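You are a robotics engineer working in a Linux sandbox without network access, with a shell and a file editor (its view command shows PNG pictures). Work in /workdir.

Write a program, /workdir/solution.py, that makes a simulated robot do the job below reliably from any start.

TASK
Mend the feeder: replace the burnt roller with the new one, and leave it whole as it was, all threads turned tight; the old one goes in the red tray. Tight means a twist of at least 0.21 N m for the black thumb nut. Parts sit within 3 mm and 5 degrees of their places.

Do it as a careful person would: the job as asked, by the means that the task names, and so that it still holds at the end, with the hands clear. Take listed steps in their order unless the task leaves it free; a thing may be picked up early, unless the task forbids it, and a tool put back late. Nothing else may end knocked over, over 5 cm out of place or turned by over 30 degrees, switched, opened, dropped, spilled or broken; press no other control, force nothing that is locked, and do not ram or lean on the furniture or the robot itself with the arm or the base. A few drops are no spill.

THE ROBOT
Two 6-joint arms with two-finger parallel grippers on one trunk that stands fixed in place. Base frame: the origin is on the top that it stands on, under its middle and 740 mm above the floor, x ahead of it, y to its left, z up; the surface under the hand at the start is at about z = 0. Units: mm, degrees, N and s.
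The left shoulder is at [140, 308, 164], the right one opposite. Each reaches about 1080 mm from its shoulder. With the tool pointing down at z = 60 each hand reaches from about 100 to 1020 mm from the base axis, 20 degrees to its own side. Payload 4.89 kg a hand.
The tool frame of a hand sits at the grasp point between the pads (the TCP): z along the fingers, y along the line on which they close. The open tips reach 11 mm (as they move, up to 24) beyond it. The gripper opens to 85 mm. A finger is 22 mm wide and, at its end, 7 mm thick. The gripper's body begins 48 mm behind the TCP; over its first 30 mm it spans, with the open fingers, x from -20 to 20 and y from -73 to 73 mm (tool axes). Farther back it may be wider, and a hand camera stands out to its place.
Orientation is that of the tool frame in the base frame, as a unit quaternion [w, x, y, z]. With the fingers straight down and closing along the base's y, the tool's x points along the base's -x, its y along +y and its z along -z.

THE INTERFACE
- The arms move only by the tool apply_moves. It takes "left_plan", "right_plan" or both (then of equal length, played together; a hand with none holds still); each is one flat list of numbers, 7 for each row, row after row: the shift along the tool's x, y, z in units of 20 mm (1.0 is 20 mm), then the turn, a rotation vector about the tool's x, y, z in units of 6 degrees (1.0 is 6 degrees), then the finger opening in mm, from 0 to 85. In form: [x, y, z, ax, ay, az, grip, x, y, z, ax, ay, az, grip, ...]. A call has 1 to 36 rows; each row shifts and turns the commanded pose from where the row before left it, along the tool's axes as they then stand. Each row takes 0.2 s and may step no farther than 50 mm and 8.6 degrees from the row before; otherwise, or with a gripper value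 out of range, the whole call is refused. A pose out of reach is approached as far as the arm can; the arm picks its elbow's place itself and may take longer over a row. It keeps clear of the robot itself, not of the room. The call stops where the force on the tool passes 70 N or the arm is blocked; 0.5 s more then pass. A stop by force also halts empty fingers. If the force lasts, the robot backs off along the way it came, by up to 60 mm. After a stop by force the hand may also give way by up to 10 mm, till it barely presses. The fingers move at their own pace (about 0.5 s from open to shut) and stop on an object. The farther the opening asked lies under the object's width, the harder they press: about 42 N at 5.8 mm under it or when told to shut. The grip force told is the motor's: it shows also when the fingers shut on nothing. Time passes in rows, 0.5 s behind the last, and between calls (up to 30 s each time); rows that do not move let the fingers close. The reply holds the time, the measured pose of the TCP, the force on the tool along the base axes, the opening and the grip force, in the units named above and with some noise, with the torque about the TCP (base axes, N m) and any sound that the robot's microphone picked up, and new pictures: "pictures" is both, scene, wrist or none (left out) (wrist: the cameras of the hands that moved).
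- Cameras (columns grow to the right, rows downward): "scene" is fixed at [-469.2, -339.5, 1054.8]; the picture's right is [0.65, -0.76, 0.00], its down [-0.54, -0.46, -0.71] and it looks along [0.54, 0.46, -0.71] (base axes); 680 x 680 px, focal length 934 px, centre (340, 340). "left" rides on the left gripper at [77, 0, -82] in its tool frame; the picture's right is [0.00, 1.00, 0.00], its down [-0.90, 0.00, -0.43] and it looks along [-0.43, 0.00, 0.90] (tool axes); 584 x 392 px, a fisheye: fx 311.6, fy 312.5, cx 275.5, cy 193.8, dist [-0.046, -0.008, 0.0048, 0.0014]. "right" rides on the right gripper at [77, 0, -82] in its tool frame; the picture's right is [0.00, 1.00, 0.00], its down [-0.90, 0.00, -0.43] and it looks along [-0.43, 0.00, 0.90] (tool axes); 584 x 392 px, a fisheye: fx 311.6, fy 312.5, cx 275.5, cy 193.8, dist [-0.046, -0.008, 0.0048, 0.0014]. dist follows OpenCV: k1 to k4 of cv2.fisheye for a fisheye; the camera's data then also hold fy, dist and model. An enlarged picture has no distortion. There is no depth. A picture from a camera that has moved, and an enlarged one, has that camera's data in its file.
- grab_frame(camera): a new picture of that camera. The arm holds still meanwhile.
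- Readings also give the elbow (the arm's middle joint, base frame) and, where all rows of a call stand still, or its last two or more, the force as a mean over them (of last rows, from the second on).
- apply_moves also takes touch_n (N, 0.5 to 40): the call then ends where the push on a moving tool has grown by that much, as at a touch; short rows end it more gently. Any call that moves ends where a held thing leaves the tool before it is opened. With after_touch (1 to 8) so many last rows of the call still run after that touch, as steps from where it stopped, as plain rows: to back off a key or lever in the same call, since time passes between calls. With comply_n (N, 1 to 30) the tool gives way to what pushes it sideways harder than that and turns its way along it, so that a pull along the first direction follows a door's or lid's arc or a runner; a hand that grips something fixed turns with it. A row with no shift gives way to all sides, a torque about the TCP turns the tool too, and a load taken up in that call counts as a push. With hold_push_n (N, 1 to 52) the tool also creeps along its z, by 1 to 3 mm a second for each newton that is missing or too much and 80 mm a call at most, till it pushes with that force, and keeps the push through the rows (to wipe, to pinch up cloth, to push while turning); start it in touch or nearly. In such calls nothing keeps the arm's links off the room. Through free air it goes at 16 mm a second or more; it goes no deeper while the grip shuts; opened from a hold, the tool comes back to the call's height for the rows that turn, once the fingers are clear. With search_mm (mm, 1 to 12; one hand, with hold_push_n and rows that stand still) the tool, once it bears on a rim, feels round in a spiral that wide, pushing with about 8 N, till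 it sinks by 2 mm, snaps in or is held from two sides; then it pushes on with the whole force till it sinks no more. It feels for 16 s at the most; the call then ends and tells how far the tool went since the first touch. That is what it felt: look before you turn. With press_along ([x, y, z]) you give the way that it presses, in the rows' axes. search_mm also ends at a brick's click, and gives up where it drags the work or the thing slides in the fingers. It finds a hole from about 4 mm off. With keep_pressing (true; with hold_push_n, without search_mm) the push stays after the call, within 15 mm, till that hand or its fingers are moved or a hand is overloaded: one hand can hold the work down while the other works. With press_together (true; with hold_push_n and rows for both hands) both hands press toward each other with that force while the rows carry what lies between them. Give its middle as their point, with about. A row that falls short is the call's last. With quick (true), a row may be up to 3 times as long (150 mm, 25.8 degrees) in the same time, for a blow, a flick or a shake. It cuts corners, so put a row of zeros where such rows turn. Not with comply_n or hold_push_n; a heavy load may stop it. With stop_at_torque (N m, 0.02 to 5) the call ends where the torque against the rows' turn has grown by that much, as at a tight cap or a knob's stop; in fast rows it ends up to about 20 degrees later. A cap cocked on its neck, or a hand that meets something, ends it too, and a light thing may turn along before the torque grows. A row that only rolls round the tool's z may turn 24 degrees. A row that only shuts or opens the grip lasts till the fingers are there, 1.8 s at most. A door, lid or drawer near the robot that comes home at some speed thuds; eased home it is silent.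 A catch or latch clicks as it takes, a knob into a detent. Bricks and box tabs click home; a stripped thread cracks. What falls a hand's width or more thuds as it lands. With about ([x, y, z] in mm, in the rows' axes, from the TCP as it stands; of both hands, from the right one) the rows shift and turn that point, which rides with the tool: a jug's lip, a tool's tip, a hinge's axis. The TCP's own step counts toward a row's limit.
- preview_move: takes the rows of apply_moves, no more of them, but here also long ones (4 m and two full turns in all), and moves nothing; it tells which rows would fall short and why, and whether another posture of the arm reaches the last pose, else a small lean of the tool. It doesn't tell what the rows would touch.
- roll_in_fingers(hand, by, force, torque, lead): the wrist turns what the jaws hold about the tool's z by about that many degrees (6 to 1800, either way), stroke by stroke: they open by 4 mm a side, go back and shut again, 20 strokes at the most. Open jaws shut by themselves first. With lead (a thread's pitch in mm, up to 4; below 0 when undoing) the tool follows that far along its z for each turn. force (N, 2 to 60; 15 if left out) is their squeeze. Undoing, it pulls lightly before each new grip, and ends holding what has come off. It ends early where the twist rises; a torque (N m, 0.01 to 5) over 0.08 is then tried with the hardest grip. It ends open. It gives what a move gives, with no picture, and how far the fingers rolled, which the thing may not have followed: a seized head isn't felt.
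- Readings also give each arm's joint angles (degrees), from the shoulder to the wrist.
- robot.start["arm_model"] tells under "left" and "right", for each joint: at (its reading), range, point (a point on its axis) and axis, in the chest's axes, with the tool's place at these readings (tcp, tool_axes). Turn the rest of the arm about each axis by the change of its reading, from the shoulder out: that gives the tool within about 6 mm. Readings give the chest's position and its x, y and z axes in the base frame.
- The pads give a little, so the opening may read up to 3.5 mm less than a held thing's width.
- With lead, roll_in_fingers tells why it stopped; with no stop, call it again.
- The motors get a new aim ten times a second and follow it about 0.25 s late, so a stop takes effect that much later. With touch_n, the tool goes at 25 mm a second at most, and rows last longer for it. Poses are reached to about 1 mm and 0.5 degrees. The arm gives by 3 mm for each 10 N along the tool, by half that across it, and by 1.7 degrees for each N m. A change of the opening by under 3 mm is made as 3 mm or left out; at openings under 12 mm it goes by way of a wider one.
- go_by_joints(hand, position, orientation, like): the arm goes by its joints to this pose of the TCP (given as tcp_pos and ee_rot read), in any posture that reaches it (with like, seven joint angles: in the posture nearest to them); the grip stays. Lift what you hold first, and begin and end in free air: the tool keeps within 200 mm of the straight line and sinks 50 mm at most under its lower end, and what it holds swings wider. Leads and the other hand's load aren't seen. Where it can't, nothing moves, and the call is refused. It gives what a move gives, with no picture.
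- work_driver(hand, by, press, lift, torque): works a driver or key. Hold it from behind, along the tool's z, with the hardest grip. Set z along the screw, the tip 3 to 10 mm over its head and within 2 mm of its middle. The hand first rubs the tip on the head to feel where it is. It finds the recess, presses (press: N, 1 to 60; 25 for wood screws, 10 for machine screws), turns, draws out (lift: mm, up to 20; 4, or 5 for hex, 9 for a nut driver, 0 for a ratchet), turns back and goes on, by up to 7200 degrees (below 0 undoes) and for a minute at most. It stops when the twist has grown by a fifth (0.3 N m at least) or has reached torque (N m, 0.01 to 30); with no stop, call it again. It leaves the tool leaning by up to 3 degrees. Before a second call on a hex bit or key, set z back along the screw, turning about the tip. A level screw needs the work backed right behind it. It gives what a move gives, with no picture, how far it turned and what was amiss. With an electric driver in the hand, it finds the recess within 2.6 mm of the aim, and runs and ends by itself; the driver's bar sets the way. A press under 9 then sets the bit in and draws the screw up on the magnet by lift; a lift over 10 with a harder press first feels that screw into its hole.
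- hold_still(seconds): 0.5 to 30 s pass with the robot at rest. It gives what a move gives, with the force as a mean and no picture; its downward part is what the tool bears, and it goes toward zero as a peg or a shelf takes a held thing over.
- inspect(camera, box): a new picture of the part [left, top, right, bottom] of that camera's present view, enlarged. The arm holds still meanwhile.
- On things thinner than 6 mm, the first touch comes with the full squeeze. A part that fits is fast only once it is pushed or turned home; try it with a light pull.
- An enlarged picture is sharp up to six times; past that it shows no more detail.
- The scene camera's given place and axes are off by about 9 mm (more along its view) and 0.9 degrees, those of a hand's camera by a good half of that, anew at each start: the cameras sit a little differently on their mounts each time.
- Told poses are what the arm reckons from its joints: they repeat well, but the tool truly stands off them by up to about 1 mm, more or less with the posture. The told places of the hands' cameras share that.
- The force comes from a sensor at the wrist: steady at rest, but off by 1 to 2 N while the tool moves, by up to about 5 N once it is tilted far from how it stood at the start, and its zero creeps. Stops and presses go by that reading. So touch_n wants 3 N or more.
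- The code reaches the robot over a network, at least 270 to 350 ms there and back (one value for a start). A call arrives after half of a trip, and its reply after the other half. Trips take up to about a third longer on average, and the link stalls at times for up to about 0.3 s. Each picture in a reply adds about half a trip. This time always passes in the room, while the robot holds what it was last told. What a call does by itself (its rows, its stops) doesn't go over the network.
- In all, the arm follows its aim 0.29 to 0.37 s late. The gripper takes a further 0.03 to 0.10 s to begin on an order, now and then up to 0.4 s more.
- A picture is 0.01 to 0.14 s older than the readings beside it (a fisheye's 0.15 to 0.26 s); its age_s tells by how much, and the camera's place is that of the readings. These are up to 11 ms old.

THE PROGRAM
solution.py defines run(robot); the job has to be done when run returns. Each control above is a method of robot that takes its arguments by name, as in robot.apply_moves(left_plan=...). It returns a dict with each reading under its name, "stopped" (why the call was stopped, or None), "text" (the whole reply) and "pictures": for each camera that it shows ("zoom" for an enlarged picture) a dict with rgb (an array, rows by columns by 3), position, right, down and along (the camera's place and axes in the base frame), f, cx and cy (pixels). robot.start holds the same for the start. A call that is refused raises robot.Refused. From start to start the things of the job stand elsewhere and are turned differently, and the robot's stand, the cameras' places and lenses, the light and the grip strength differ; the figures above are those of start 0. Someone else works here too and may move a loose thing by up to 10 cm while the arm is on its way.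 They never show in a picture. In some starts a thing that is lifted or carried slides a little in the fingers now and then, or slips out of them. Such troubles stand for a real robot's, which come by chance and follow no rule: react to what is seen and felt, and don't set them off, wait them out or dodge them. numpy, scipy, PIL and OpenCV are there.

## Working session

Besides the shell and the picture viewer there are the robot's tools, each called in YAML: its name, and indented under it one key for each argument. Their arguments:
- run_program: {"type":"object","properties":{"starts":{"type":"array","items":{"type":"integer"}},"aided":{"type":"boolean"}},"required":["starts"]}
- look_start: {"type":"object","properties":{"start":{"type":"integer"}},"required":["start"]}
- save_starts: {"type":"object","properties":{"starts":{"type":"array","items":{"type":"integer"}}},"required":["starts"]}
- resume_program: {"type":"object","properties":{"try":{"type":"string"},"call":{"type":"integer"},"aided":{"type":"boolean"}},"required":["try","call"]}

Start 0 reads:
time: 0.0
left_tcp_pos: [461.7, 542.6, 360.5]
left_ee_rot: [0.0, 0.0, 1.0, 0.0]
left_force: [0.0, 0.0, 0.0]
left_torque: [0.0, 0.0, 0.0]
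left_finger_gap: 85.3
left_finger_force: 0.1
left_joint angles: [-35.6, -12.7, 0.0, 99.2, 86.5, 90.0, -35.6]
left_elbow: [-12.0, 359.9, 578.7]
right_tcp_pos: [384.6, 54.2, 362.2]
right_ee_rot: [0.0, 0.0, 1.0, 0.0]
right_force: [0.0, 0.0, 0.0]
right_torque: [0.0, 0.0, 0.0]
right_finger_gap: 85.3
right_finger_force: 0.1
right_joint angles: [42.1, 9.1, 0.0, 77.9, 87.0, 90.0, 42.1]
right_elbow: [105.0, -369.9, 584.0]
chest position: [0.0, -0.1, 164.1]
chest axes: [[1.0, 0.0, 0.0], [0.0, 1.0, 0.0], [0.0, 0.0, 1.0]]
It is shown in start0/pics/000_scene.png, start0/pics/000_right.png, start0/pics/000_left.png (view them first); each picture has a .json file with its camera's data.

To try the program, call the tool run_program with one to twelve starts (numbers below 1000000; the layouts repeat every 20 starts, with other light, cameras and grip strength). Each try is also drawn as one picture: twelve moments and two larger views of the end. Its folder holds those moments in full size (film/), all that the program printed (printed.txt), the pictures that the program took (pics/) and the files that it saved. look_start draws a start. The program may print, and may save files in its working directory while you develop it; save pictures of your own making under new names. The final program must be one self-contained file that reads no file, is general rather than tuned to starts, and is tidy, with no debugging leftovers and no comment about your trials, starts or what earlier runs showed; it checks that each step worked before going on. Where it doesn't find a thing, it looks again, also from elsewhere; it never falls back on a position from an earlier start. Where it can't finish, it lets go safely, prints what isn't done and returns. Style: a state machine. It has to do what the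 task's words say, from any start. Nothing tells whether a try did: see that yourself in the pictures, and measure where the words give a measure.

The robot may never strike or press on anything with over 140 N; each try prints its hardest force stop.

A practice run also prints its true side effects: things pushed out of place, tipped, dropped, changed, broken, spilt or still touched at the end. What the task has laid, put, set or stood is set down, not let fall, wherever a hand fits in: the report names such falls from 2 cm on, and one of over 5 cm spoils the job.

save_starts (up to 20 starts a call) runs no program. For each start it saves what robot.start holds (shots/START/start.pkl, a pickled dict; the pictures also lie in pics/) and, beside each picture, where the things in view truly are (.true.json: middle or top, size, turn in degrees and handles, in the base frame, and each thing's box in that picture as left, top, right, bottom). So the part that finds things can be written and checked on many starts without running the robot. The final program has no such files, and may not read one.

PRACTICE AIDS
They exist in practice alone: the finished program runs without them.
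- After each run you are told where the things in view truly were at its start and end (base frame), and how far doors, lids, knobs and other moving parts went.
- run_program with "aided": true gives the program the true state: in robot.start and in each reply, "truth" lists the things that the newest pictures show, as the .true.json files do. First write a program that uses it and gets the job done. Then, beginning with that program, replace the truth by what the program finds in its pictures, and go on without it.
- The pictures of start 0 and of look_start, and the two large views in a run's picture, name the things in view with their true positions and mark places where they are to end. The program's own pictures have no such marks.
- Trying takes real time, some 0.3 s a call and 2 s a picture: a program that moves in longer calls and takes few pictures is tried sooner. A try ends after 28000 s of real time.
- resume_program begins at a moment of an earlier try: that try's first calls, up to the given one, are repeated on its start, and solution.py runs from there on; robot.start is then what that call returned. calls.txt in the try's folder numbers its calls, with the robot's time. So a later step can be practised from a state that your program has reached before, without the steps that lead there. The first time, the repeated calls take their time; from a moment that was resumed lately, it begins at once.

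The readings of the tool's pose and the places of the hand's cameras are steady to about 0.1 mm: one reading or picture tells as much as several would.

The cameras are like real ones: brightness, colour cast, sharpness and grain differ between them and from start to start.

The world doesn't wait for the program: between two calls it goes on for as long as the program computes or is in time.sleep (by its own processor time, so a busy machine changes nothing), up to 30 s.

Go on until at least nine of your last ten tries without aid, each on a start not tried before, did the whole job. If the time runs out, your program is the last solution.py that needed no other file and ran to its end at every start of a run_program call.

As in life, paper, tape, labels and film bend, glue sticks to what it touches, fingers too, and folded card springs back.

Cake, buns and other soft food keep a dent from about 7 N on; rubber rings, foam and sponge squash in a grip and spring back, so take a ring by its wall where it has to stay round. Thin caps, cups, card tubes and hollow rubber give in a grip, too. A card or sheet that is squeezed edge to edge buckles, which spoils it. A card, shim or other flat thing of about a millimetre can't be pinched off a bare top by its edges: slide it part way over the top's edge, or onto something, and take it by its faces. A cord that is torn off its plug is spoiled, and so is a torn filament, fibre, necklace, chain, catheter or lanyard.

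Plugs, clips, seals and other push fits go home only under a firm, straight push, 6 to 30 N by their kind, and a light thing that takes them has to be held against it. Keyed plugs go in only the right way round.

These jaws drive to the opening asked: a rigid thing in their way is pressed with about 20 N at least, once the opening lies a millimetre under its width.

```bash
cd /workdir; ls -laR . | head -50; cat start0/pics/*.json; nproc; free -g; python3 -V
```

```text
.:
total 16
drwxr-xr-x  4 agent agent 4096 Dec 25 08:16 .
drwxr-xr-x 22 root  root  4096 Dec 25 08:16 ..
drwxr-xr-x  2 agent agent 4096 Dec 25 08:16 pics
drwxr-xr-x  3 agent agent 4096 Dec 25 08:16 start0

./pics:
total 8
drwxr-xr-x 2 agent agent 4096 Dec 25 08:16 .
drwxr-xr-x 4 agent agent 4096 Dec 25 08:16 ..

./start0:
total 12
drwxr-xr-x 3 agent agent 4096 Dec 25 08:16 .
drwxr-xr-x 4 agent agent 4096 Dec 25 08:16 ..
drwxr-xr-x 2 agent agent 4096 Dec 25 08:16 pics

./start0/pics:
total 1276
drwxr-xr-x 2 agent agent   4096 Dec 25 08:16 .
drwxr-xr-x 3 agent agent   4096 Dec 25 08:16 ..
-rw-r--r-- 1 agent agent    268 Jan  1  1970 000_left.json
-rw-r--r-- 1 agent agent 349168 Jan  1  1970 000_left.png
-rw-r--r-- 1 agent agent    267 Jan  1  1970 000_right.json
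-rw-r--r-- 1 agent agent 287783 Jan  1  1970 000_right.png
-rw-r--r-- 1 agent agent    196 Jan  1  1970 000_scene.json
-rw-r--r-- 1 agent agent 641966 Jan  1  1970 000_scene.png
{"position": [384.1, 543.1, 442.6], "right": [-0.0012, 1.0, -0.0019], "down": [0.9026, 0.002, 0.4304], "along": [0.4304, -0.0012, -0.9026], "f": 311.6, "cx": 275.5, "cy": 193.8, "fy": 312.5, "dist": [-0.046, -0.008, 0.0048, 0.0014], "model": "fisheye", "age_s": 0.202}{"position": [307.1, 54.3, 442.6], "right": [-0.001, 1.0, -0.0018], "down": [0.9026, 0.0016, 0.4305], "along": [0.4305, -0.0012, -0.9026], "f": 311.6, "cx": 275.5, "cy": 193.8, "fy": 312.5, "dist": [-0.046, -0.008, 0.0048, 0.0014], "model": "fisheye", "age_s": 0.191}{"position": [-469.2, -339.5, 1054.8], "right": [0.6489, -0.7609, 0.0], "down": [-0.5371, -0.458, -0.7084], "along": [0.539, 0.4596, -0.7058], "f": 934.1, "cx": 340.0, "cy": 340.0, "age_s": 0.123}2
               total        used        free      shared  buff/cache   available
Mem:               3           0           3           0           0           3
Swap:              0           0           0
Python 3.13.15
```

View /workdir/start0/pics/000_scene.png

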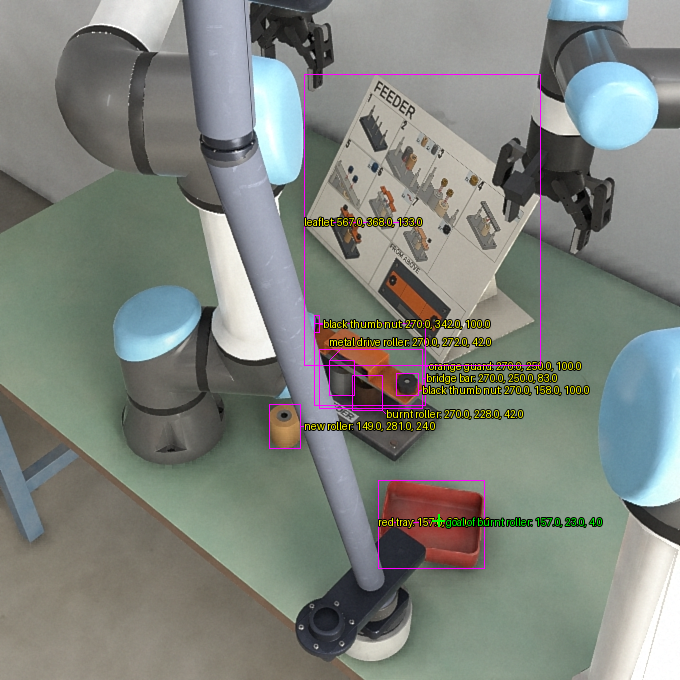

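View /workdir/start0/pics/000_right.png

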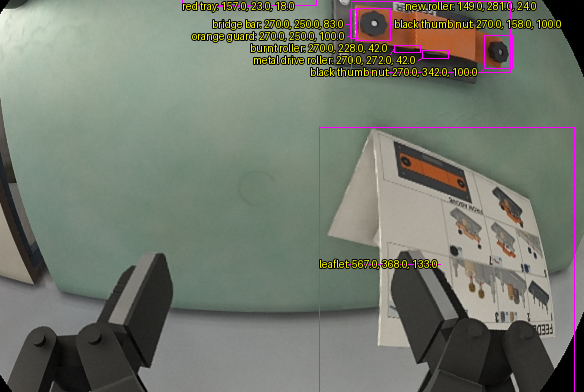

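View /workdir/start0/pics/000_left.png

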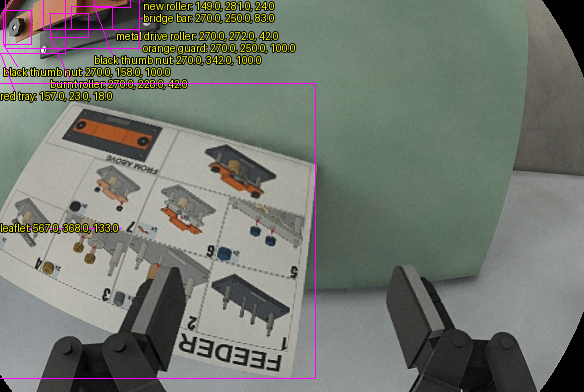

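save_starts:
  starts: [0,1,2,3,4,5,6,7,8,9,10,11,12,13,14,15,16,17,18,19]

```text
shots/0: start.pkl, pics/000_scene.true.json, pics/000_right.true.json, pics/000_left.true.json
shots/1: start.pkl, pics/000_scene.true.json, pics/000_right.true.json, pics/000_left.true.json
shots/2: start.pkl, pics/000_scene.true.json, pics/000_right.true.json, pics/000_left.true.json
shots/3: start.pkl, pics/000_scene.true.json, pics/000_right.true.json, pics/000_left.true.json
shots/4: start.pkl, pics/000_scene.true.json, pics/000_right.true.json, pics/000_left.true.json
shots/5: start.pkl, pics/000_scene.true.json, pics/000_right.true.json, pics/000_left.true.json
shots/6: start.pkl, pics/000_scene.true.json, pics/000_right.true.json, pics/000_left.true.json
shots/7: start.pkl, pics/000_scene.true.json, pics/000_right.true.json, pics/000_left.true.json
shots/8: start.pkl, pics/000_scene.true.json, pics/000_right.true.json, pics/000_left.true.json
shots/9: start.pkl, pics/000_scene.true.json, pics/000_right.true.json, pics/000_left.true.json
shots/10: start.pkl, pics/000_scene.true.json, pics/000_right.true.json, pics/000_left.true.json
shots/11: start.pkl, pics/000_scene.true.json, pics/000_right.true.json, pics/000_left.true.json
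shots/12: start.pkl, pics/000_scene.true.json, pics/000_right.true.json, pics/000_left.true.json
shots/13: start.pkl, pics/000_scene.true.json, pics/000_right.true.json, pics/000_left.true.json
shots/14: start.pkl, pics/000_scene.true.json, pics/000_right.true.json, pics/000_left.true.json
shots/15: start.pkl, pics/000_scene.true.json, pics/000_right.true.json, pics/000_left.true.json
shots/16: start.pkl, pics/000_scene.true.json, pics/000_right.true.json, pics/000_left.true.json
shots/17: start.pkl, pics/000_scene.true.json, pics/000_right.true.json, pics/000_left.true.json
shots/18: start.pkl, pics/000_scene.true.json, pics/000_right.true.json, pics/000_left.true.json
shots/19: start.pkl, pics/000_scene.true.json, pics/000_right.true.json, pics/000_left.true.json
```

```bash
cd /workdir; cat shots/0/pics/000_scene.true.json; echo; python3 -c "
import pickle
d=pickle.load(open('shots/0/start.pkl','rb'))
for k,v in d.items():
    if k=='pictures':
        for c,p in v.items(): print(c,{a:(b if a!='rgb' else b.shape) for a,b in p.items()})
    else: print(k,v)
"; pip list 2>/dev/null
```

```text
{"time_s": 0.0, "things": [{"name": "metal drive roller", "centre": [270.0, 272.0, 42.0], "size": [43.0, 43.0, 48.0], "yaw": -90.0, "tilt": 0, "foot_top_z": [18.0, 66.0], "box": [329, 360, 354, 395]}, {"name": "new roller", "centre": [149.0, 281.0, 24.0], "size": [43.0, 43.0, 48.0], "yaw": -16.0, "tilt": 0, "foot_top_z": [0.0, 48.0], "box": [269, 404, 300, 448]}, {"name": "bridge bar", "centre": [270.0, 250.0, 83.0], "size": [216.0, 34.0, 10.0], "yaw": -90.0, "tilt": 0, "foot_top_z": [78.0, 88.0], "box": [319, 349, 422, 408]}, {"name": "orange guard", "centre": [270.0, 250.0, 100.0], "size": [216.0, 44.0, 24.0], "yaw": -90.0, "tilt": 0, "foot_top_z": [88.0, 112.0], "box": [314,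 323, 425, 405]}, {"name": "black thumb nut", "centre": [270.0, 342.0, 100.0], "size": [29.0, 29.0, 18.0], "yaw": -90.0, "tilt": 0, "foot_top_z": [91.0, 109.0], "box": [314, 315, 319, 332]}, {"name": "black thumb nut", "centre": [270.0, 158.0, 100.0], "size": [29.0, 29.0, 18.0], "yaw": -90.0, "tilt": 0, "foot_top_z": [91.0, 109.0], "box": [396, 373, 418, 395]}, {"name": "burnt roller", "centre": [270.0, 228.0, 42.0], "size": [43.0, 43.0, 48.0], "yaw": -90.0, "tilt": 0, "foot_top_z": [18.0, 66.0], "box": [352, 375, 382, 410]}, {"name": "scrap", "top": [157.0, 23.0, 4.0], "size": [124.0, 94.0], "yaw": -60.0}, {"name": "leaflet", "centre": [567.0, 368.0, 133.0], "size": [420.0, 193.0, 265.0], "yaw": -107.0, "tilt": 0, "foot_top_z": [0.0, 265.0], "box": [304, 74, 540, 365]}, {"name": "red tray", "centre": [157.0, 23.0, 18.0], "size": [130.0, 100.0, 35.0], "yaw": -60.0, "tilt": 0, "foot_top_z": [0.0, 35.0], "box": [378, 480, 484, 568]}]}
stopped None
text time: 0.0
left_tcp_pos: [461.7, 542.6, 360.5]
left_ee_rot: [0.0, 0.0, 1.0, 0.0]
left_force: [0.0, 0.0, 0.0]
left_torque: [0.0, 0.0, 0.0]
left_finger_gap: 85.3
left_finger_force: 0.1
left_joint angles: [-35.6, -12.7, 0.0, 99.2, 86.5, 90.0, -35.6]
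left_elbow: [-12.0, 359.9, 578.7]
right_tcp_pos: [384.6, 54.2, 362.2]
right_ee_rot: [0.0, 0.0, 1.0, 0.0]
right_force: [0.0, 0.0, 0.0]
right_torque: [0.0, 0.0, 0.0]
right_finger_gap: 85.3
right_finger_force: 0.1
right_joint angles: [42.1, 9.1, 0.0, 77.9, 87.0, 90.0, 42.1]
right_elbow: [105.0, -369.9, 584.0]
chest position: [0.0, -0.1, 164.1]
chest axes: [[1.0, 0.0, 0.0], [0.0, 1.0, 0.0], [0.0, 0.0, 1.0]]
time 0.0
left_tcp_pos [461.7, 542.6, 360.5]
left_ee_rot [0.0, 0.0, 1.0, 0.0]
left_force [0.0, 0.0, 0.0]
left_torque [0.0, 0.0, 0.0]
left_finger_gap 85.3
left_finger_force 0.1
left_joint angles [-35.6, -12.7, 0.0, 99.2, 86.5, 90.0, -35.6]
left_elbow [-12.0, 359.9, 578.7]
right_tcp_pos [384.6, 54.2, 362.2]
right_ee_rot [0.0, 0.0, 1.0, 0.0]
right_force [0.0, 0.0, 0.0]
right_torque [0.0, 0.0, 0.0]
right_finger_gap 85.3
right_finger_force 0.1
right_joint angles [42.1, 9.1, 0.0, 77.9, 87.0, 90.0, 42.1]
right_elbow [105.0, -369.9, 584.0]
chest position [0.0, -0.1, 164.1]
chest axes [[1.0, 0.0, 0.0], [0.0, 1.0, 0.0], [0.0, 0.0, 1.0]]
scene {'position': array([-469.2, -339.5, 1054.8]), 'right': array([ 0.6489, -0.7609,  0.    ]), 'down': array([-0.5371, -0.458 , -0.7084]), 'along': array([ 0.539 ,  0.4596, -0.7058]), 'f': 934.1, 'cx': 340.0, 'cy': 340.0, 'age_s': 0.123, 'rgb': (680, 680, 3)}
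right {'position': array([307.1,  54.3, 442.6]), 'right': array([-0.001 ,  1.    , -0.0018]), 'down': array([0.9026, 0.0016, 0.4305]), 'along': array([ 0.4305, -0.0012, -0.9026]), 'f': 311.6, 'cx': 275.5, 'cy': 193.8, 'fy': 312.5, 'dist': array([-0.046 , -0.008 ,  0.0048,  0.0014]), 'model': 'fisheye', 'age_s': 0.191, 'rgb': (392, 584, 3)}
left {'position': array([384.1, 543.1, 442.6]), 'right': array([-0.0012,  1.    , -0.0019]), 'down': array([0.9026, 0.002 , 0.4304]), 'along': array([ 0.4304, -0.0012, -0.9026]), 'f': 311.6, 'cx': 275.5, 'cy': 193.8, 'fy': 312.5, 'dist': array([-0.046 , -0.008 ,  0.0048,  0.0014]), 'model': 'fisheye', 'age_s': 0.202, 'rgb': (392, 584, 3)}
arm_model {'left': {'at': [-35.6, -12.67, 0.0, 99.17, 86.47, 89.99, -35.59], 'range': [[-170.0, 170.0], [-95.0, 112.0], [0.0, 0.0], [2.0, 164.0], [-66.0, 273.0], [-170.0, 170.0], [-175.0, 175.0]], 'point': [[60.0, 420.0, 0.0], [140.3, 307.8, 0.0], [140.3, 307.8, 0.0], [-11.7, 360.1, 414.7], [306.4, 587.8, 438.6], [380.4, 484.6, 438.6], [461.6, 542.7, 338.6]], 'axis': [[0.0, 0.0, -1.0], [-0.5821, 0.8131, 0.0], [0.0, 0.0, 0.0], [-0.5821, 0.8131, 0.0], [0.5821, -0.8131, 0.0], [0.8131, 0.5821, -0.0005], [0.0003, 0.0004, 1.0]], 'slides': [False, False, False, False, False, False, False], 'tcp': [461.6, 542.7, 196.5], 'tool_axes': [[-1.0, -0.0001, 0.0003], [-0.0001, 1.0, -0.0004], [-0.0003, -0.0004, -1.0]]}, 'right': {'at': [42.12, 9.14, 0.0, 77.86, 86.98, 90.0, 42.13], 'range': [[-170.0, 170.0], [-95.0, 112.0], [0.0, 0.0], [2.0, 164.0], [-66.0, 273.0], [-170.0, 170.0], [-175.0, 175.0]], 'point': [[60.0, -420.0, 0.0], [-32.6, -317.6, 0.0], [-32.6, -317.6, 0.0], [105.4, -369.5, 419.6], [395.7, -107.0, 440.2], [310.5, -12.8, 440.2], [384.7, 54.3, 340.2]], 'axis': [[0.0, 0.0, 1.0], [-0.6707, 0.7417, 0.0], [0.0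, 0.0, 0.0], [-0.6707, 0.7417, 0.0], [0.6707, -0.7417, 0.0], [-0.7417, -0.6707, 0.0002], [-0.0002, -0.0001, -1.0]], 'slides': [False, False, False, False, False, False, False], 'tcp': [384.7, 54.3, 198.1], 'tool_axes': [[-1.0, 0.0001, 0.0002], [0.0001, 1.0, -0.0001], [-0.0002, -0.0001, -1.0]]}}
```

```bash
cd /workdir; mkdir -p v; python3 -c "
from PIL import Image
for g in range(5):
    im=Image.new('RGB',(1360,1360))
    for i in range(4):
        s=g*4+i
        im.paste(Image.open(f'shots/{s}/pics/000_scene.png'),((i%2)*680,(i//2)*680))
    im.save(f'v/scenes{g}.png')
"; ls shots/0/pics
```

```text
000_left.json
000_left.png
000_left.true.json
000_right.json
000_right.png
000_right.true.json
000_scene.json
000_scene.png
000_scene.true.json
```

View /workdir/v/scenes0.png

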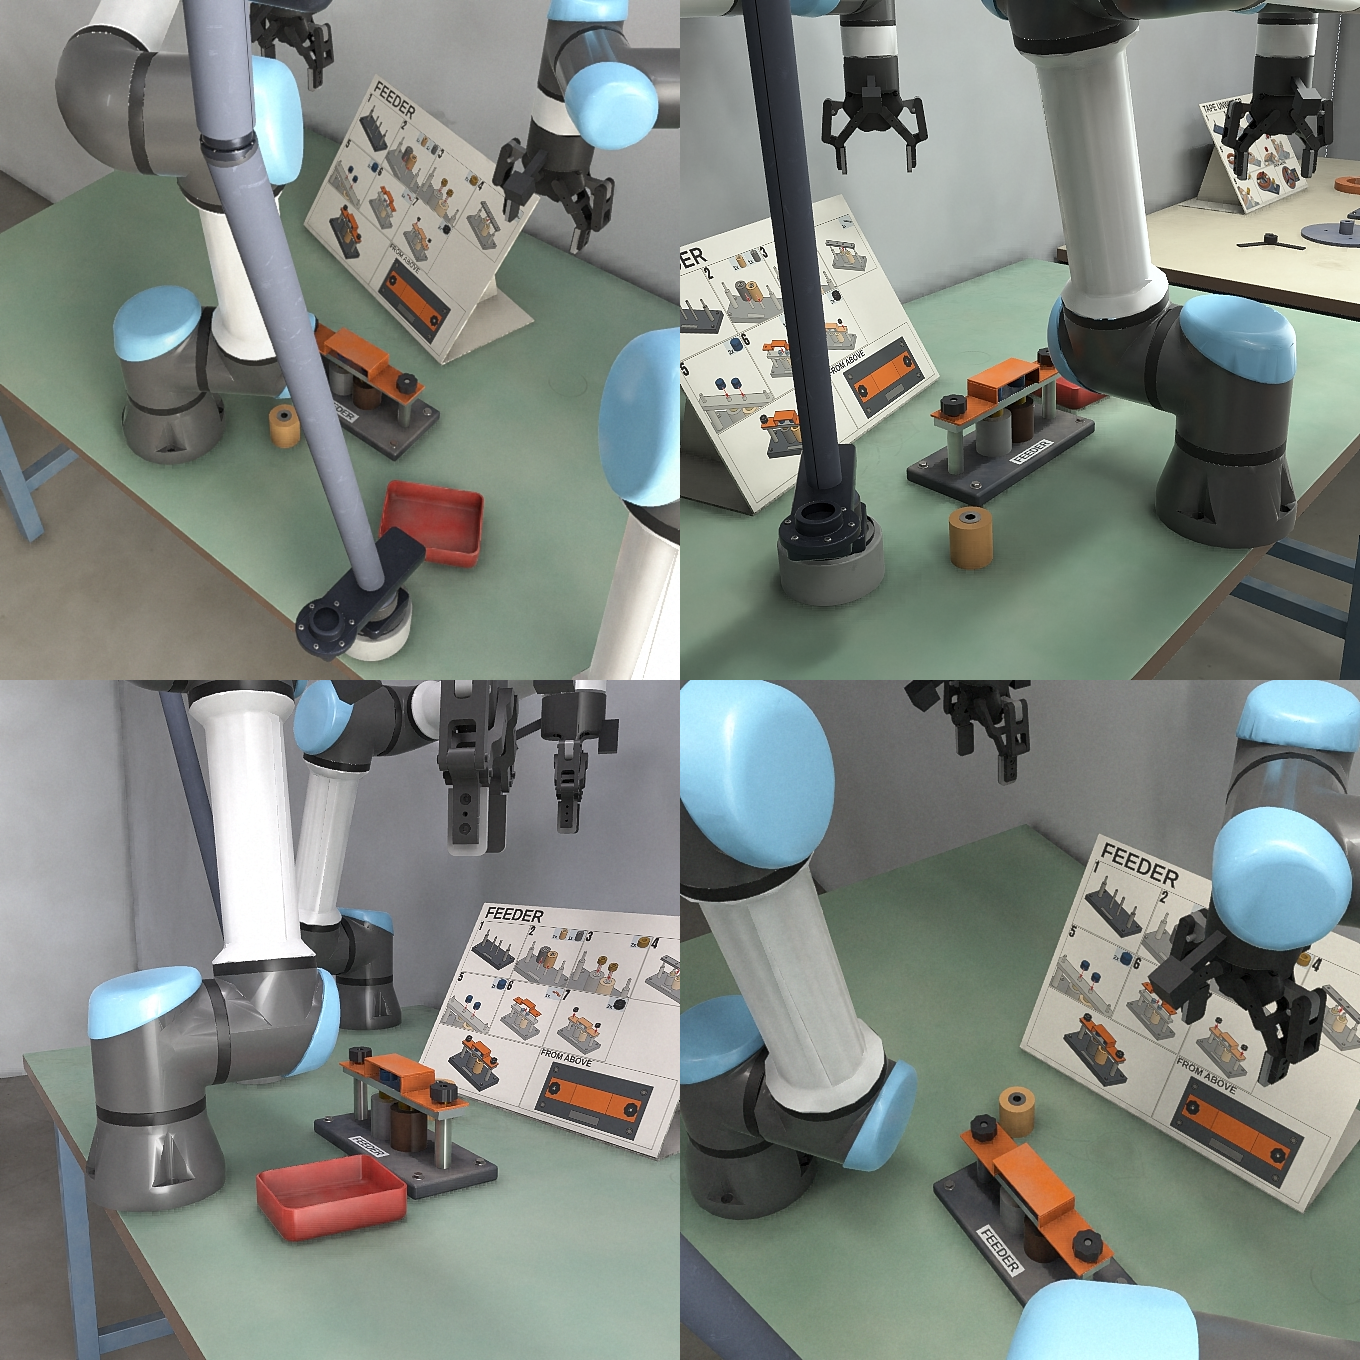

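```bash
cd /workdir; python3 -c "
import json,pickle
for s in range(20):
    T={}
    for c in ['scene','left','right']:
        for t in json.load(open(f'shots/{s}/pics/000_{c}.true.json'))['things']:
            T[(t['name'],tuple(t.get('centre',t.get('top'))))]=t
    d=pickle.load(open(f'shots/{s}/start.pkl','rb'))
    print('==',s,d['left_tcp_pos'],d['right_tcp_pos'],d['chest position'],d['pictures']['scene']['position'],d['arm_model']['left']['point'][0],d['arm_model']['right']['point'][0])
    print('; '.join(f\"{k[0]} {[int(x) for x in k[1]]} y{int(t['yaw'])} {[int(x) for x in t['size']]}\" for k,t in sorted(T.items()) if k[0] not in ('scrap',)))
"
```

```text
== 0 [461.7, 542.6, 360.5] [384.6, 54.2, 362.2] [0.0, -0.1, 164.1] [-469.2 -339.5 1054.8] [60.0, 420.0, 0.0] [60.0, -420.0, 0.0]
black thumb nut [270, 158, 100] y-90 [29, 29, 18]; black thumb nut [270, 342, 100] y-90 [29, 29, 18]; bridge bar [270, 250, 83] y-90 [216, 34, 10]; burnt roller [270, 228, 42] y-90 [43, 43, 48]; leaflet [567, 368, 133] y-107 [420, 193, 265]; metal drive roller [270, 272, 42] y-90 [43, 43, 48]; new roller [149, 281, 24] y-16 [43, 43, 48]; orange guard [270, 250, 100] y-90 [216, 44, 24]; red tray [157, 23, 18] y-60 [130, 100, 35]
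== 1 [557.7, -57.3, 305.9] [415.0, -593.2, 305.9] [0.0, 0.1, 164.0] [-804.7  -78.9  545. ] [60.0, 420.0, 0.0] [60.0, -420.0, 0.0]
black thumb nut [161, -133, 100] y-45 [29, 29, 18]; black thumb nut [291, -263, 100] y-45 [29, 29, 18]; blue shaft cap [210, -182, 95] y-45 [22, 22, 14]; blue shaft cap [242, -214, 95] y-45 [22, 22, 14]; brass collar [210, -182, 72] y-45 [24, 24, 12]; brass collar [242, -214, 72] y-45 [24, 24, 12]; bridge bar [226, -198, 83] y-45 [216, 34, 10]; burnt roller [242, -214, 42] y-45 [43, 43, 48]; leaflet [353, 61, 133] y-32 [420, 193, 265]; metal drive roller [210, -182, 42] y-45 [43, 43, 48]; new roller [10, -137, 24] y177 [43, 43, 48]; orange guard [226, -198, 100] y-45 [216, 44, 24]; red tray [414, -327, 18] y-52 [130, 100, 35]
== 2 [467.8, -80.0, 380.7] [439.4, -646.0, 368.6] [-0.1, 0.0, 163.9] [  514.8 -1182.4   380. ] [60.0, 420.0, 0.0] [60.0, -420.0, 0.0]
black thumb nut [232, -204, 100] y-45 [29, 29, 18]; black thumb nut [362, -334, 100] y-45 [29, 29, 18]; blue shaft cap [281, -253, 95] y-45 [22, 22, 14]; brass collar [281, -253, 72] y-45 [24, 24, 12]; brass collar [313, -285, 72] y-45 [24, 24, 12]; bridge bar [297, -269, 83] y-45 [216, 34, 10]; burnt roller [313, -285, 42] y-45 [43, 43, 48]; leaflet [473, -13, 133] y-36 [420, 193, 265]; metal drive roller [281, -253, 42] y-45 [43, 43, 48]; new roller [317, -120, 24] y-168 [43, 43, 48]; orange guard [297, -269, 100] y-45 [216, 44, 24]; red tray [268, -439, 18] y-140 [130, 100, 35]
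== 3 [471.0, 538.5, 358.5] [387.0, 32.6, 333.2] [-0.2, 0.1, 163.9] [ -91.2 -346.8  867.8] [60.0, 420.0, 0.0] [60.0, -420.0, 0.0]
black thumb nut [270, 58, 100] y-90 [29, 29, 18]; black thumb nut [270, 242, 100] y-90 [29, 29, 18]; bridge bar [270, 150, 83] y-90 [216, 34, 10]; burnt roller [270, 128, 42] y-90 [43, 43, 48]; leaflet [583, 233, 133] y-75 [420, 193, 265]; metal drive roller [270, 172, 42] y-90 [43, 43, 48]; new roller [355, 300, 24] y-126 [43, 43, 48]; orange guard [270, 150, 100] y-90 [216, 44, 24]; red tray [159, -99, 18] y-114 [130, 100, 35]
== 4 [560.6, -16.6, 340.6] [519.9, -616.1, 333.8] [0.0, -0.0, 163.9] [-256.3  152.   710.6] [60.0, 420.0, 0.0] [60.0, -420.0, 0.0]
black thumb nut [270, -242, 100] y-90 [29, 29, 18]; black thumb nut [270, -58, 100] y-90 [29, 29, 18]; blue shaft cap [270, -172, 95] y-90 [22, 22, 14]; blue shaft cap [270, -127, 95] y-90 [22, 22, 14]; bridge bar [270, -150, 83] y-90 [216, 34, 10]; burnt roller [270, -172, 42] y-90 [43, 43, 48]; leaflet [577, -274, 133] y-81 [420, 193, 265]; metal drive roller [270, -127, 42] y-90 [43, 43, 48]; new roller [392, -204, 24] y-19 [43, 43, 48]; orange guard [270, -150, 100] y-90 [216, 44, 24]
== 5 [466.6, -87.0, 318.1] [455.5, -625.1, 312.4] [-0.0, -0.2, 164.0] [  60.2  317.7 1127.3] [60.0, 420.0, 0.0] [60.0, -420.0, 0.0]
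black thumb nut [270, -342, 100] y-90 [29, 29, 18]; black thumb nut [270, -158, 100] y-90 [29, 29, 18]; bridge bar [270, -250, 83] y-90 [216, 34, 10]; burnt roller [270, -272, 42] y-90 [43, 43, 48]; leaflet [551, -289, 133] y-102 [420, 193, 265]; metal drive roller [270, -227, 42] y-90 [43, 43, 48]; new roller [111, -231, 24] y-135 [43, 43, 48]; orange guard [270, -250, 100] y-90 [216, 44, 24]; red tray [315, -520, 18] y-63 [130, 100, 35]
== 6 [474.8, -16.3, 295.7] [477.0, -539.9, 328.9] [-0.0, 0.0, 164.1] [-646.3 -160.1  957.9] [60.0, 420.0, 0.0] [60.0, -420.0, 0.0]
black thumb nut [161, -133, 100] y-45 [29, 29, 18]; black thumb nut [291, -263, 100] y-45 [29, 29, 18]; blue shaft cap [210, -182, 95] y-45 [22, 22, 14]; blue shaft cap [242, -214, 95] y-45 [22, 22, 14]; brass collar [210, -182, 72] y-45 [24, 24, 12]; brass collar [242, -214, 72] y-45 [24, 24, 12]; bridge bar [226, -198, 83] y-45 [216, 34, 10]; burnt roller [242, -214, 42] y-45 [43, 43, 48]; leaflet [350, 87, 133] y-33 [420, 193, 265]; metal drive roller [210, -182, 42] y-45 [43, 43, 48]; new roller [15, -187, 24] y1 [43, 43, 48]; orange guard [226, -198, 100] y-45 [216, 44, 24]; red tray [312, -426, 18] y-45 [130, 100, 35]
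== 7 [474.7, -10.1, 325.1] [311.1, -783.5, 309.5] [0.2, 0.1, 164.1] [-292.3 -215.   847.4] [60.0, 420.0, 0.0] [60.0, -420.0, 0.0]
black thumb nut [232, -204, 100] y-45 [29, 29, 18]; black thumb nut [362, -334, 100] y-45 [29, 29, 18]; blue shaft cap [281, -253, 95] y-45 [22, 22, 14]; blue shaft cap [313, -285, 95] y-45 [22, 22, 14]; brass collar [281, -253, 72] y-45 [24, 24, 12]; brass collar [313, -285, 72] y-45 [24, 24, 12]; bridge bar [297, -269, 83] y-45 [216, 34, 10]; burnt roller [313, -285, 42] y-45 [43, 43, 48]; leaflet [451, -8, 133] y-56 [420, 193, 265]; metal drive roller [281, -253, 42] y-45 [43, 43, 48]; new roller [166, -112, 24] y-101 [43, 43, 48]; orange guard [297, -269, 100] y-45 [216, 44, 24]
== 8 [388.2, -15.9, 376.8] [310.4, -782.8, 311.7] [0.0, 0.1, 163.9] [-349.6  -96.5  681. ] [60.0, 420.0, 0.0] [60.0, -420.0, 0.0]
black thumb nut [232, -204, 100] y-45 [29, 29, 18]; black thumb nut [362, -334, 100] y-45 [29, 29, 18]; blue shaft cap [313, -285, 95] y-45 [22, 22, 14]; brass collar [313, -285, 72] y-45 [24, 24, 12]; bridge bar [297, -269, 83] y-45 [216, 34, 10]; burnt roller [313, -285, 42] y-45 [43, 43, 48]; leaflet [564, -159, 133] y-50 [420, 193, 265]; metal drive roller [281, -253, 42] y-45 [43, 43, 48]; new roller [143, -162, 24] y127 [43, 43, 48]; orange guard [297, -269, 100] y-45 [216, 44, 24]; red tray [295, -463, 18] y-45 [130, 100, 35]
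== 9 [386.5, -43.9, 382.3] [465.5, -573.1, 310.7] [-0.1, -0.0, 164.0] [-991.3  194.1  986. ] [60.0, 420.0, 0.0] [60.0, -420.0, 0.0]
black thumb nut [161, -133, 100] y-45 [29, 29, 18]; black thumb nut [291, -263, 100] y-45 [29, 29, 18]; bridge bar [226, -198, 83] y-45 [216, 34, 10]; burnt roller [242, -214, 42] y-45 [43, 43, 48]; leaflet [441, 2, 133] y-42 [420, 193, 265]; metal drive roller [210, -182, 42] y-45 [43, 43, 48]; new roller [-1, -263, 24] y3 [43, 43, 48]; orange guard [226, -198, 100] y-45 [216, 44, 24]; red tray [318, -412, 18] y-32 [130, 100, 35]
== 10 [559.6, 41.0, 341.3] [463.3, -384.4, 382.0] [-0.1, -0.1, 163.9] [176.1 530.4 616.6] [60.0, 420.0, 0.0] [60.0, -420.0, 0.0]
black thumb nut [270, -142, 100] y-90 [29, 29, 18]; black thumb nut [270, 42, 100] y-90 [29, 29, 18]; blue shaft cap [270, -72, 95] y-90 [22, 22, 14]; blue shaft cap [270, -27, 95] y-90 [22, 22, 14]; brass collar [270, -27, 72] y-90 [24, 24, 12]; bridge bar [270, -50, 83] y-90 [216, 34, 10]; burnt roller [270, -72, 42] y-90 [43, 43, 48]; leaflet [603, -142, 133] y-93 [420, 193, 265]; metal drive roller [270, -27, 42] y-90 [43, 43, 48]; new roller [145, -45, 24] y137 [43, 43, 48]; orange guard [270, -50, 100] y-90 [216, 44, 24]; red tray [246, -280, 18] y-116 [130, 100, 35]
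== 11 [386.5, -36.5, 375.2] [375.6, -525.6, 340.7] [0.1, -0.0, 164.0] [-280.2  299.5  365.8] [60.0, 420.0, 0.0] [60.0, -420.0, 0.0]
black thumb nut [270, -242, 100] y-90 [29, 29, 18]; black thumb nut [270, -58, 100] y-90 [29, 29, 18]; blue shaft cap [270, -172, 95] y-90 [22, 22, 14]; blue shaft cap [270, -127, 95] y-90 [22, 22, 14]; brass collar [270, -172, 72] y-90 [24, 24, 12]; brass collar [270, -127, 72] y-90 [24, 24, 12]; bridge bar [270, -150, 83] y-90 [216, 34, 10]; burnt roller [270, -172, 42] y-90 [43, 43, 48]; leaflet [606, -270, 133] y-94 [420, 193, 265]; metal drive roller [270, -127, 42] y-90 [43, 43, 48]; new roller [379, -150, 24] y36 [43, 43, 48]; orange guard [270, -150, 100] y-90 [216, 44, 24]; red tray [239, -387, 18] y-62 [130, 100, 35]
== 12 [388.4, -12.8, 363.6] [353.6, -499.2, 309.2] [-0.1, -0.1, 163.8] [  596.5 -1337.6   381. ] [60.0, 420.0, 0.0] [60.0, -420.0, 0.0]
black thumb nut [161, -133, 100] y-45 [29, 29, 18]; black thumb nut [291, -263, 100] y-45 [29, 29, 18]; blue shaft cap [210, -182, 95] y-45 [22, 22, 14]; brass collar [210, -182, 72] y-45 [24, 24, 12]; brass collar [242, -214, 72] y-45 [24, 24, 12]; bridge bar [226, -198, 83] y-45 [216, 34, 10]; burnt roller [242, -214, 42] y-45 [43, 43, 48]; leaflet [513, -45, 133] y-54 [420, 193, 265]; metal drive roller [210, -182, 42] y-45 [43, 43, 48]; new roller [48, -105, 24] y153 [43, 43, 48]; orange guard [226, -198, 100] y-45 [216, 44, 24]; red tray [339, -447, 18] y-18 [130, 100, 35]
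== 13 [485.7, 280.3, 290.6] [532.2, -178.0, 329.8] [0.1, 0.0, 163.8] [128.6 440.4 858.3] [60.0, 420.0, 0.0] [60.0, -420.0, 0.0]
black thumb nut [270, -42, 100] y-90 [29, 29, 18]; black thumb nut [270, 142, 100] y-90 [29, 29, 18]; bridge bar [270, 50, 83] y-90 [216, 34, 10]; burnt roller [270, 28, 42] y-90 [43, 43, 48]; leaflet [603, -22, 133] y-106 [420, 193, 265]; metal drive roller [270, 72, 42] y-90 [43, 43, 48]; new roller [141, 56, 24] y6 [43, 43, 48]; orange guard [270, 50, 100] y-90 [216, 44, 24]; red tray [296, -214, 18] y-83 [130, 100, 35]
== 14 [466.4, -88.4, 351.3] [393.5, -484.9, 328.3] [0.1, 0.0, 164.0] [ 631.4 -873.8  688.4] [60.0, 420.0, 0.0] [60.0, -420.0, 0.0]
black thumb nut [232, -204, 100] y-45 [29, 29, 18]; black thumb nut [362, -334, 100] y-45 [29, 29, 18]; bridge bar [297, -269, 83] y-45 [216, 34, 10]; burnt roller [313, -285, 42] y-45 [43, 43, 48]; leaflet [496, -79, 133] y-31 [420, 193, 265]; metal drive roller [281, -253, 42] y-45 [43, 43, 48]; new roller [138, -107, 24] y-129 [43, 43, 48]; orange guard [297, -269, 100] y-45 [216, 44, 24]; red tray [419, -462, 18] y-38 [130, 100, 35]
== 15 [573.1, 421.2, 289.3] [534.9, -169.6, 373.2] [0.1, 0.1, 163.8] [  47.5 -644.9  629.5] [60.0, 420.0, 0.0] [60.0, -420.0, 0.0]
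black thumb nut [270, -42, 100] y-90 [29, 29, 18]; black thumb nut [270, 142, 100] y-90 [29, 29, 18]; brass collar [270, 28, 72] y-90 [24, 24, 12]; brass collar [270, 72, 72] y-90 [24, 24, 12]; bridge bar [270, 50, 83] y-90 [216, 34, 10]; burnt roller [270, 28, 42] y-90 [43, 43, 48]; leaflet [666, 161, 133] y-91 [420, 193, 265]; metal drive roller [270, 72, 42] y-90 [43, 43, 48]; new roller [255, 275, 24] y-41 [43, 43, 48]; orange guard [270, 50, 100] y-90 [216, 44, 24]
== 16 [479.8, 290.6, 317.6] [557.0, -65.1, 363.7] [-0.0, 0.2, 163.9] [ 102.6   27.6 1044.6] [60.0, 420.0, 0.0] [60.0, -420.0, 0.0]
black thumb nut [270, -42, 100] y-90 [29, 29, 18]; black thumb nut [270, 142, 100] y-90 [29, 29, 18]; bridge bar [270, 50, 83] y-90 [216, 34, 10]; burnt roller [270, 28, 42] y-90 [43, 43, 48]; leaflet [654, 145, 133] y-85 [420, 193, 265]; metal drive roller [270, 72, 42] y-90 [43, 43, 48]; new roller [377, 285, 24] y127 [43, 43, 48]; orange guard [270, 50, 100] y-90 [216, 44, 24]
== 17 [560.8, -14.1, 354.1] [510.9, -583.5, 361.4] [0.1, 0.0, 163.9] [ -87.1  431.3 1162.9] [60.0, 420.0, 0.0] [60.0, -420.0, 0.0]
black thumb nut [270, -342, 100] y-90 [29, 29, 18]; black thumb nut [270, -158, 100] y-90 [29, 29, 18]; bridge bar [270, -250, 83] y-90 [216, 34, 10]; burnt roller [270, -272, 42] y-90 [43, 43, 48]; leaflet [536, -260, 133] y-103 [420, 193, 265]; metal drive roller [270, -227, 42] y-90 [43, 43, 48]; new roller [246, 92, 24] y-91 [43, 43, 48]; orange guard [270, -250, 100] y-90 [216, 44, 24]; red tray [270, -502, 18] y-118 [130, 100, 35]
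== 18 [474.7, -11.8, 306.0] [532.2, -576.1, 340.1] [0.1, 0.1, 163.9] [-515.7 -174.8  337.3] [60.0, 420.0, 0.0] [60.0, -420.0, 0.0]
black thumb nut [91, -62, 100] y-45 [29, 29, 18]; black thumb nut [221, -192, 100] y-45 [29, 29, 18]; blue shaft cap [140, -111, 95] y-45 [22, 22, 14]; blue shaft cap [171, -143, 95] y-45 [22, 22, 14]; brass collar [140, -111, 72] y-45 [24, 24, 12]; brass collar [171, -143, 72] y-45 [24, 24, 12]; bridge bar [156, -127, 83] y-45 [216, 34, 10]; burnt roller [171, -143, 42] y-45 [43, 43, 48]; leaflet [408, 26, 133] y-35 [420, 193, 265]; metal drive roller [140, -111, 42] y-45 [43, 43, 48]; new roller [-28, -256, 24] y146 [43, 43, 48]; orange guard [156, -127, 100] y-45 [216, 44, 24]
== 19 [550.2, 109.4, 297.3] [496.1, -434.8, 327.6] [-0.1, 0.0, 164.0] [286.1 577.4 715.6] [60.0, 420.0, 0.0] [60.0, -420.0, 0.0]
black thumb nut [270, -142, 100] y-90 [29, 29, 18]; black thumb nut [270, 42, 100] y-90 [29, 29, 18]; blue shaft cap [270, -72, 95] y-90 [22, 22, 14]; blue shaft cap [270, -27, 95] y-90 [22, 22, 14]; brass collar [270, -72, 72] y-90 [24, 24, 12]; brass collar [270, -27, 72] y-90 [24, 24, 12]; bridge bar [270, -50, 83] y-90 [216, 34, 10]; burnt roller [270, -72, 42] y-90 [43, 43, 48]; leaflet [602, -46, 133] y-109 [420, 193, 265]; metal drive roller [270, -27, 42] y-90 [43, 43, 48]; new roller [166, 28, 24] y139 [43, 43, 48]; orange guard [270, -50, 100] y-90 [216, 44, 24]
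```

```bash
cd /workdir; cat > solution.py <<'EOF'
import numpy as np
from PIL import Image
def run(robot):
    k=0
    for box in ([420,220,680,480],[480,215,590,325],[570,215,680,325],[420,280,530,390],[510,280,620,390],[420,350,540,470],[520,350,680,480],[300,350,510,530]):
        r=robot.inspect(camera='scene',box=box)
        print(r['pictures'].keys(), r['pictures']['zoom']['rgb'].shape, {a:b for a,b in r['pictures']['zoom'].items() if a!='rgb'})
        print(r['text'])
EOF
```

```text
(no output)
```

run_program:
  starts: [2]

```text
start 2: the program ran to its end; ended at 4 s after 8 calls; force stops 0; side effects: none; picture: runs/002_start2/film.png
truly, at the start (base frame, mm): metal drive roller middle [281.0, -253.0, 42.0], turned -45.0 degrees; new roller middle [317.0, -120.0, 24.0], turned -168.0 degrees; brass collar middle [281.0, -253.0, 72.0], turned -45.0 degrees; brass collar middle [313.0, -285.0, 72.0], turned -45.0 degrees; bridge bar middle [297.0, -269.0, 83.0], turned -45.0 degrees; orange guard middle [297.0, -269.0, 100.0], turned -45.0 degrees; blue shaft cap middle [281.0, -253.0, 95.0], turned -45.0 degrees; black thumb nut middle [232.0, -204.0, 100.0], turned -45.0 degrees; black thumb nut middle [362.0, -334.0, 100.0], turned -45.0 degrees; burnt roller middle [313.0, -285.0, 42.0], turned -45.0 degrees; scrap top [268.0, -439.0, 4.0], turned -140.0 degrees; leaflet middle [473.0, -13.0, 133.0], turned -36.0 degrees; red tray middle [268.0, -439.0, 18.0], turned -140.0 degrees
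truly, at the end (base frame, mm): metal drive roller middle [281.0, -253.0, 42.0], turned -45.0 degrees; new roller middle [317.0, -120.0, 24.0], turned -168.0 degrees; brass collar middle [281.0, -253.0, 72.0], turned -45.0 degrees; brass collar middle [313.0, -285.0, 72.0], turned -45.0 degrees; bridge bar middle [297.0, -269.0, 83.0], turned -45.0 degrees; orange guard middle [297.0, -269.0, 100.0], turned -45.0 degrees; blue shaft cap middle [281.0, -253.0, 95.0], turned -45.0 degrees; blue shaft cap middle [313.0, -285.0, 95.0], turned -45.0 degrees; black thumb nut middle [232.0, -204.0, 100.0], turned -45.0 degrees; black thumb nut middle [362.0, -334.0, 100.0], turned -45.0 degrees; burnt roller middle [313.0, -285.0, 42.0], turned -45.0 degrees; scrap top [268.0, -439.0, 4.0], turned -140.0 degrees; leaflet middle [473.0, -13.0, 133.0], turned -36.0 degrees; red tray middle [268.0, -439.0, 18.0], turned -140.0 degrees
 680, 3) {'position': array([  514.8, -1182.4,   380. ]), 'right': array([0.954 , 0.2998, 0.    ]), 'down': array([ 0.0658, -0.2095, -0.9756]), 'along': array([-0.2925,  0.9307, -0.2196]), 'f': 2177.7, 'cx': -209.2, 'cy': 313.8, 'age_s': 0.096}
2.62 times; it has an f, cx and cy of its own
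dict_keys(['zoom']) (680, 680, 3) {'position': array([  514.8, -1182.4,   380. ]), 'right': array([0.954 , 0.2998, 0.    ]), 'down': array([ 0.0658, -0.2095, -0.9756]), 'along': array([-0.2925,  0.9307, -0.2196]), 'f': 5147.3, 'cx': -865.5, 'cy': 772.7, 'age_s': 0.094}
6.18 times; it has an f, cx and cy of its own
dict_keys(['zoom']) (680, 680, 3) {'position': array([  514.8, -1182.4,   380. ]), 'right': array([0.954 , 0.2998, 0.    ]), 'down': array([ 0.0658, -0.2095, -0.9756]), 'along': array([-0.2925,  0.9307, -0.2196]), 'f': 5147.3, 'cx': -1421.8, 'cy': 772.7, 'age_s': 0.09}
6.18 times; it has an f, cx and cy of its own
dict_keys(['zoom']) (680, 680, 3) {'position': array([  514.8, -1182.4,   380. ]), 'right': array([0.954 , 0.2998, 0.    ]), 'down': array([ 0.0658, -0.2095, -0.9756]), 'along': array([-0.2925,  0.9307, -0.2196]), 'f': 5147.3, 'cx': -494.5, 'cy': 370.9, 'age_s': 0.088}
6.18 times; it has an f, cx and cy of its own
dict_keys(['zoom']) (680, 680, 3) {'position': array([  514.8, -1182.4,   380. ]), 'right': array([0.954 , 0.2998, 0.    ]), 'down': array([ 0.0658, -0.2095, -0.9756]), 'along': array([-0.2925,  0.9307, -0.2196]), 'f': 5147.3, 'cx': -1050.9, 'cy': 370.9, 'age_s': 0.12}
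6.18 times; it has an f, cx and cy of its own
dict_keys(['zoom']) (680, 680, 3) {'position': array([  514.8, -1182.4,   380. ]), 'right': array([0.954 , 0.2998, 0.    ]), 'down': array([ 0.0658, -0.2095, -0.9756]), 'along': array([-0.2925,  0.9307, -0.2196]), 'f': 4718.4, 'cx': -453.3, 'cy': -56.7, 'age_s': 0.096}
5.67 times; it has an f, cx and cy of its own
dict_keys(['zoom']) (680, 680, 3) {'position': array([  514.8, -1182.4,   380. ]), 'right': array([0.954 , 0.2998, 0.    ]), 'down': array([ 0.0658, -0.2095, -0.9756]), 'along': array([-0.2925,  0.9307, -0.2196]), 'f': 3538.8, 'cx': -765.0, 'cy': 21.2, 'age_s': 0.104}
4.25 times; it has an f, cx and cy of its own
dict_keys(['zoom']) (680, 680, 3) {'position': array([  514.8, -1182.4,   380. ]), 'right': array([0.954 , 0.2998, 0.    ]), 'down': array([ 0.0658, -0.2095, -0.9756]), 'along': array([-0.2925,  0.9307, -0.2196]), 'f': 2696.2, 'cx': 129.5, 'cy': 16.2, 'age_s': 0.103}
3.24 times; it has an f, cx and cy of its own
```

```bash
cd /workdir; ls -R runs | head -60; cat runs/002_start2/calls.txt; python3 -c "
from PIL import Image
import glob
fs=sorted(glob.glob('runs/002_start2/pics/*zoom*.png'))
print(fs)
im=Image.new('RGB',(1360,1360))
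for i,f in enumerate(fs[1:5]): im.paste(Image.open(f),((i%2)*680,(i//2)*680))
im.save('v/a.png')
im=Image.new('RGB',(1360,1360))
for i,f in enumerate([fs[0]]+fs[5:8]): im.paste(Image.open(f),((i%2)*680,(i//2)*680))
im.save('v/b.png')
"
```

```text
runs:
002_start2

runs/002_start2:
calls.txt
film
film.png
pics
printed.txt
solution.py

runs/002_start2/film:
00_0s.png
01_0s.png
02_0s.png
03_0s.png
04_0s.png
05_0s.png
06_4s.png
07_4s.png
08_4s.png
09_4s.png
10_4s.png
11_4s.png

runs/002_start2/pics:
000_left.json
000_left.png
000_right.json
000_right.png
000_scene.json
000_scene.png
001_zoom.json
001_zoom.png
002_zoom.json
002_zoom.png
003_zoom.json
003_zoom.png
004_zoom.json
004_zoom.png
005_zoom.json
005_zoom.png
006_zoom.json
006_zoom.png
007_zoom.json
007_zoom.png
008_zoom.json
008_zoom.png
1 0.3 s inspect
2 0.8 s inspect
3 1.3 s inspect
4 1.8 s inspect
5 2.3 s inspect
6 2.8 s inspect
7 3.3 s inspect
8 3.8 s inspect
['runs/002_start2/pics/001_zoom.png', 'runs/002_start2/pics/002_zoom.png', 'runs/002_start2/pics/003_zoom.png', 'runs/002_start2/pics/004_zoom.png', 'runs/002_start2/pics/005_zoom.png', 'runs/002_start2/pics/006_zoom.png', 'runs/002_start2/pics/007_zoom.png', 'runs/002_start2/pics/008_zoom.png']
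```

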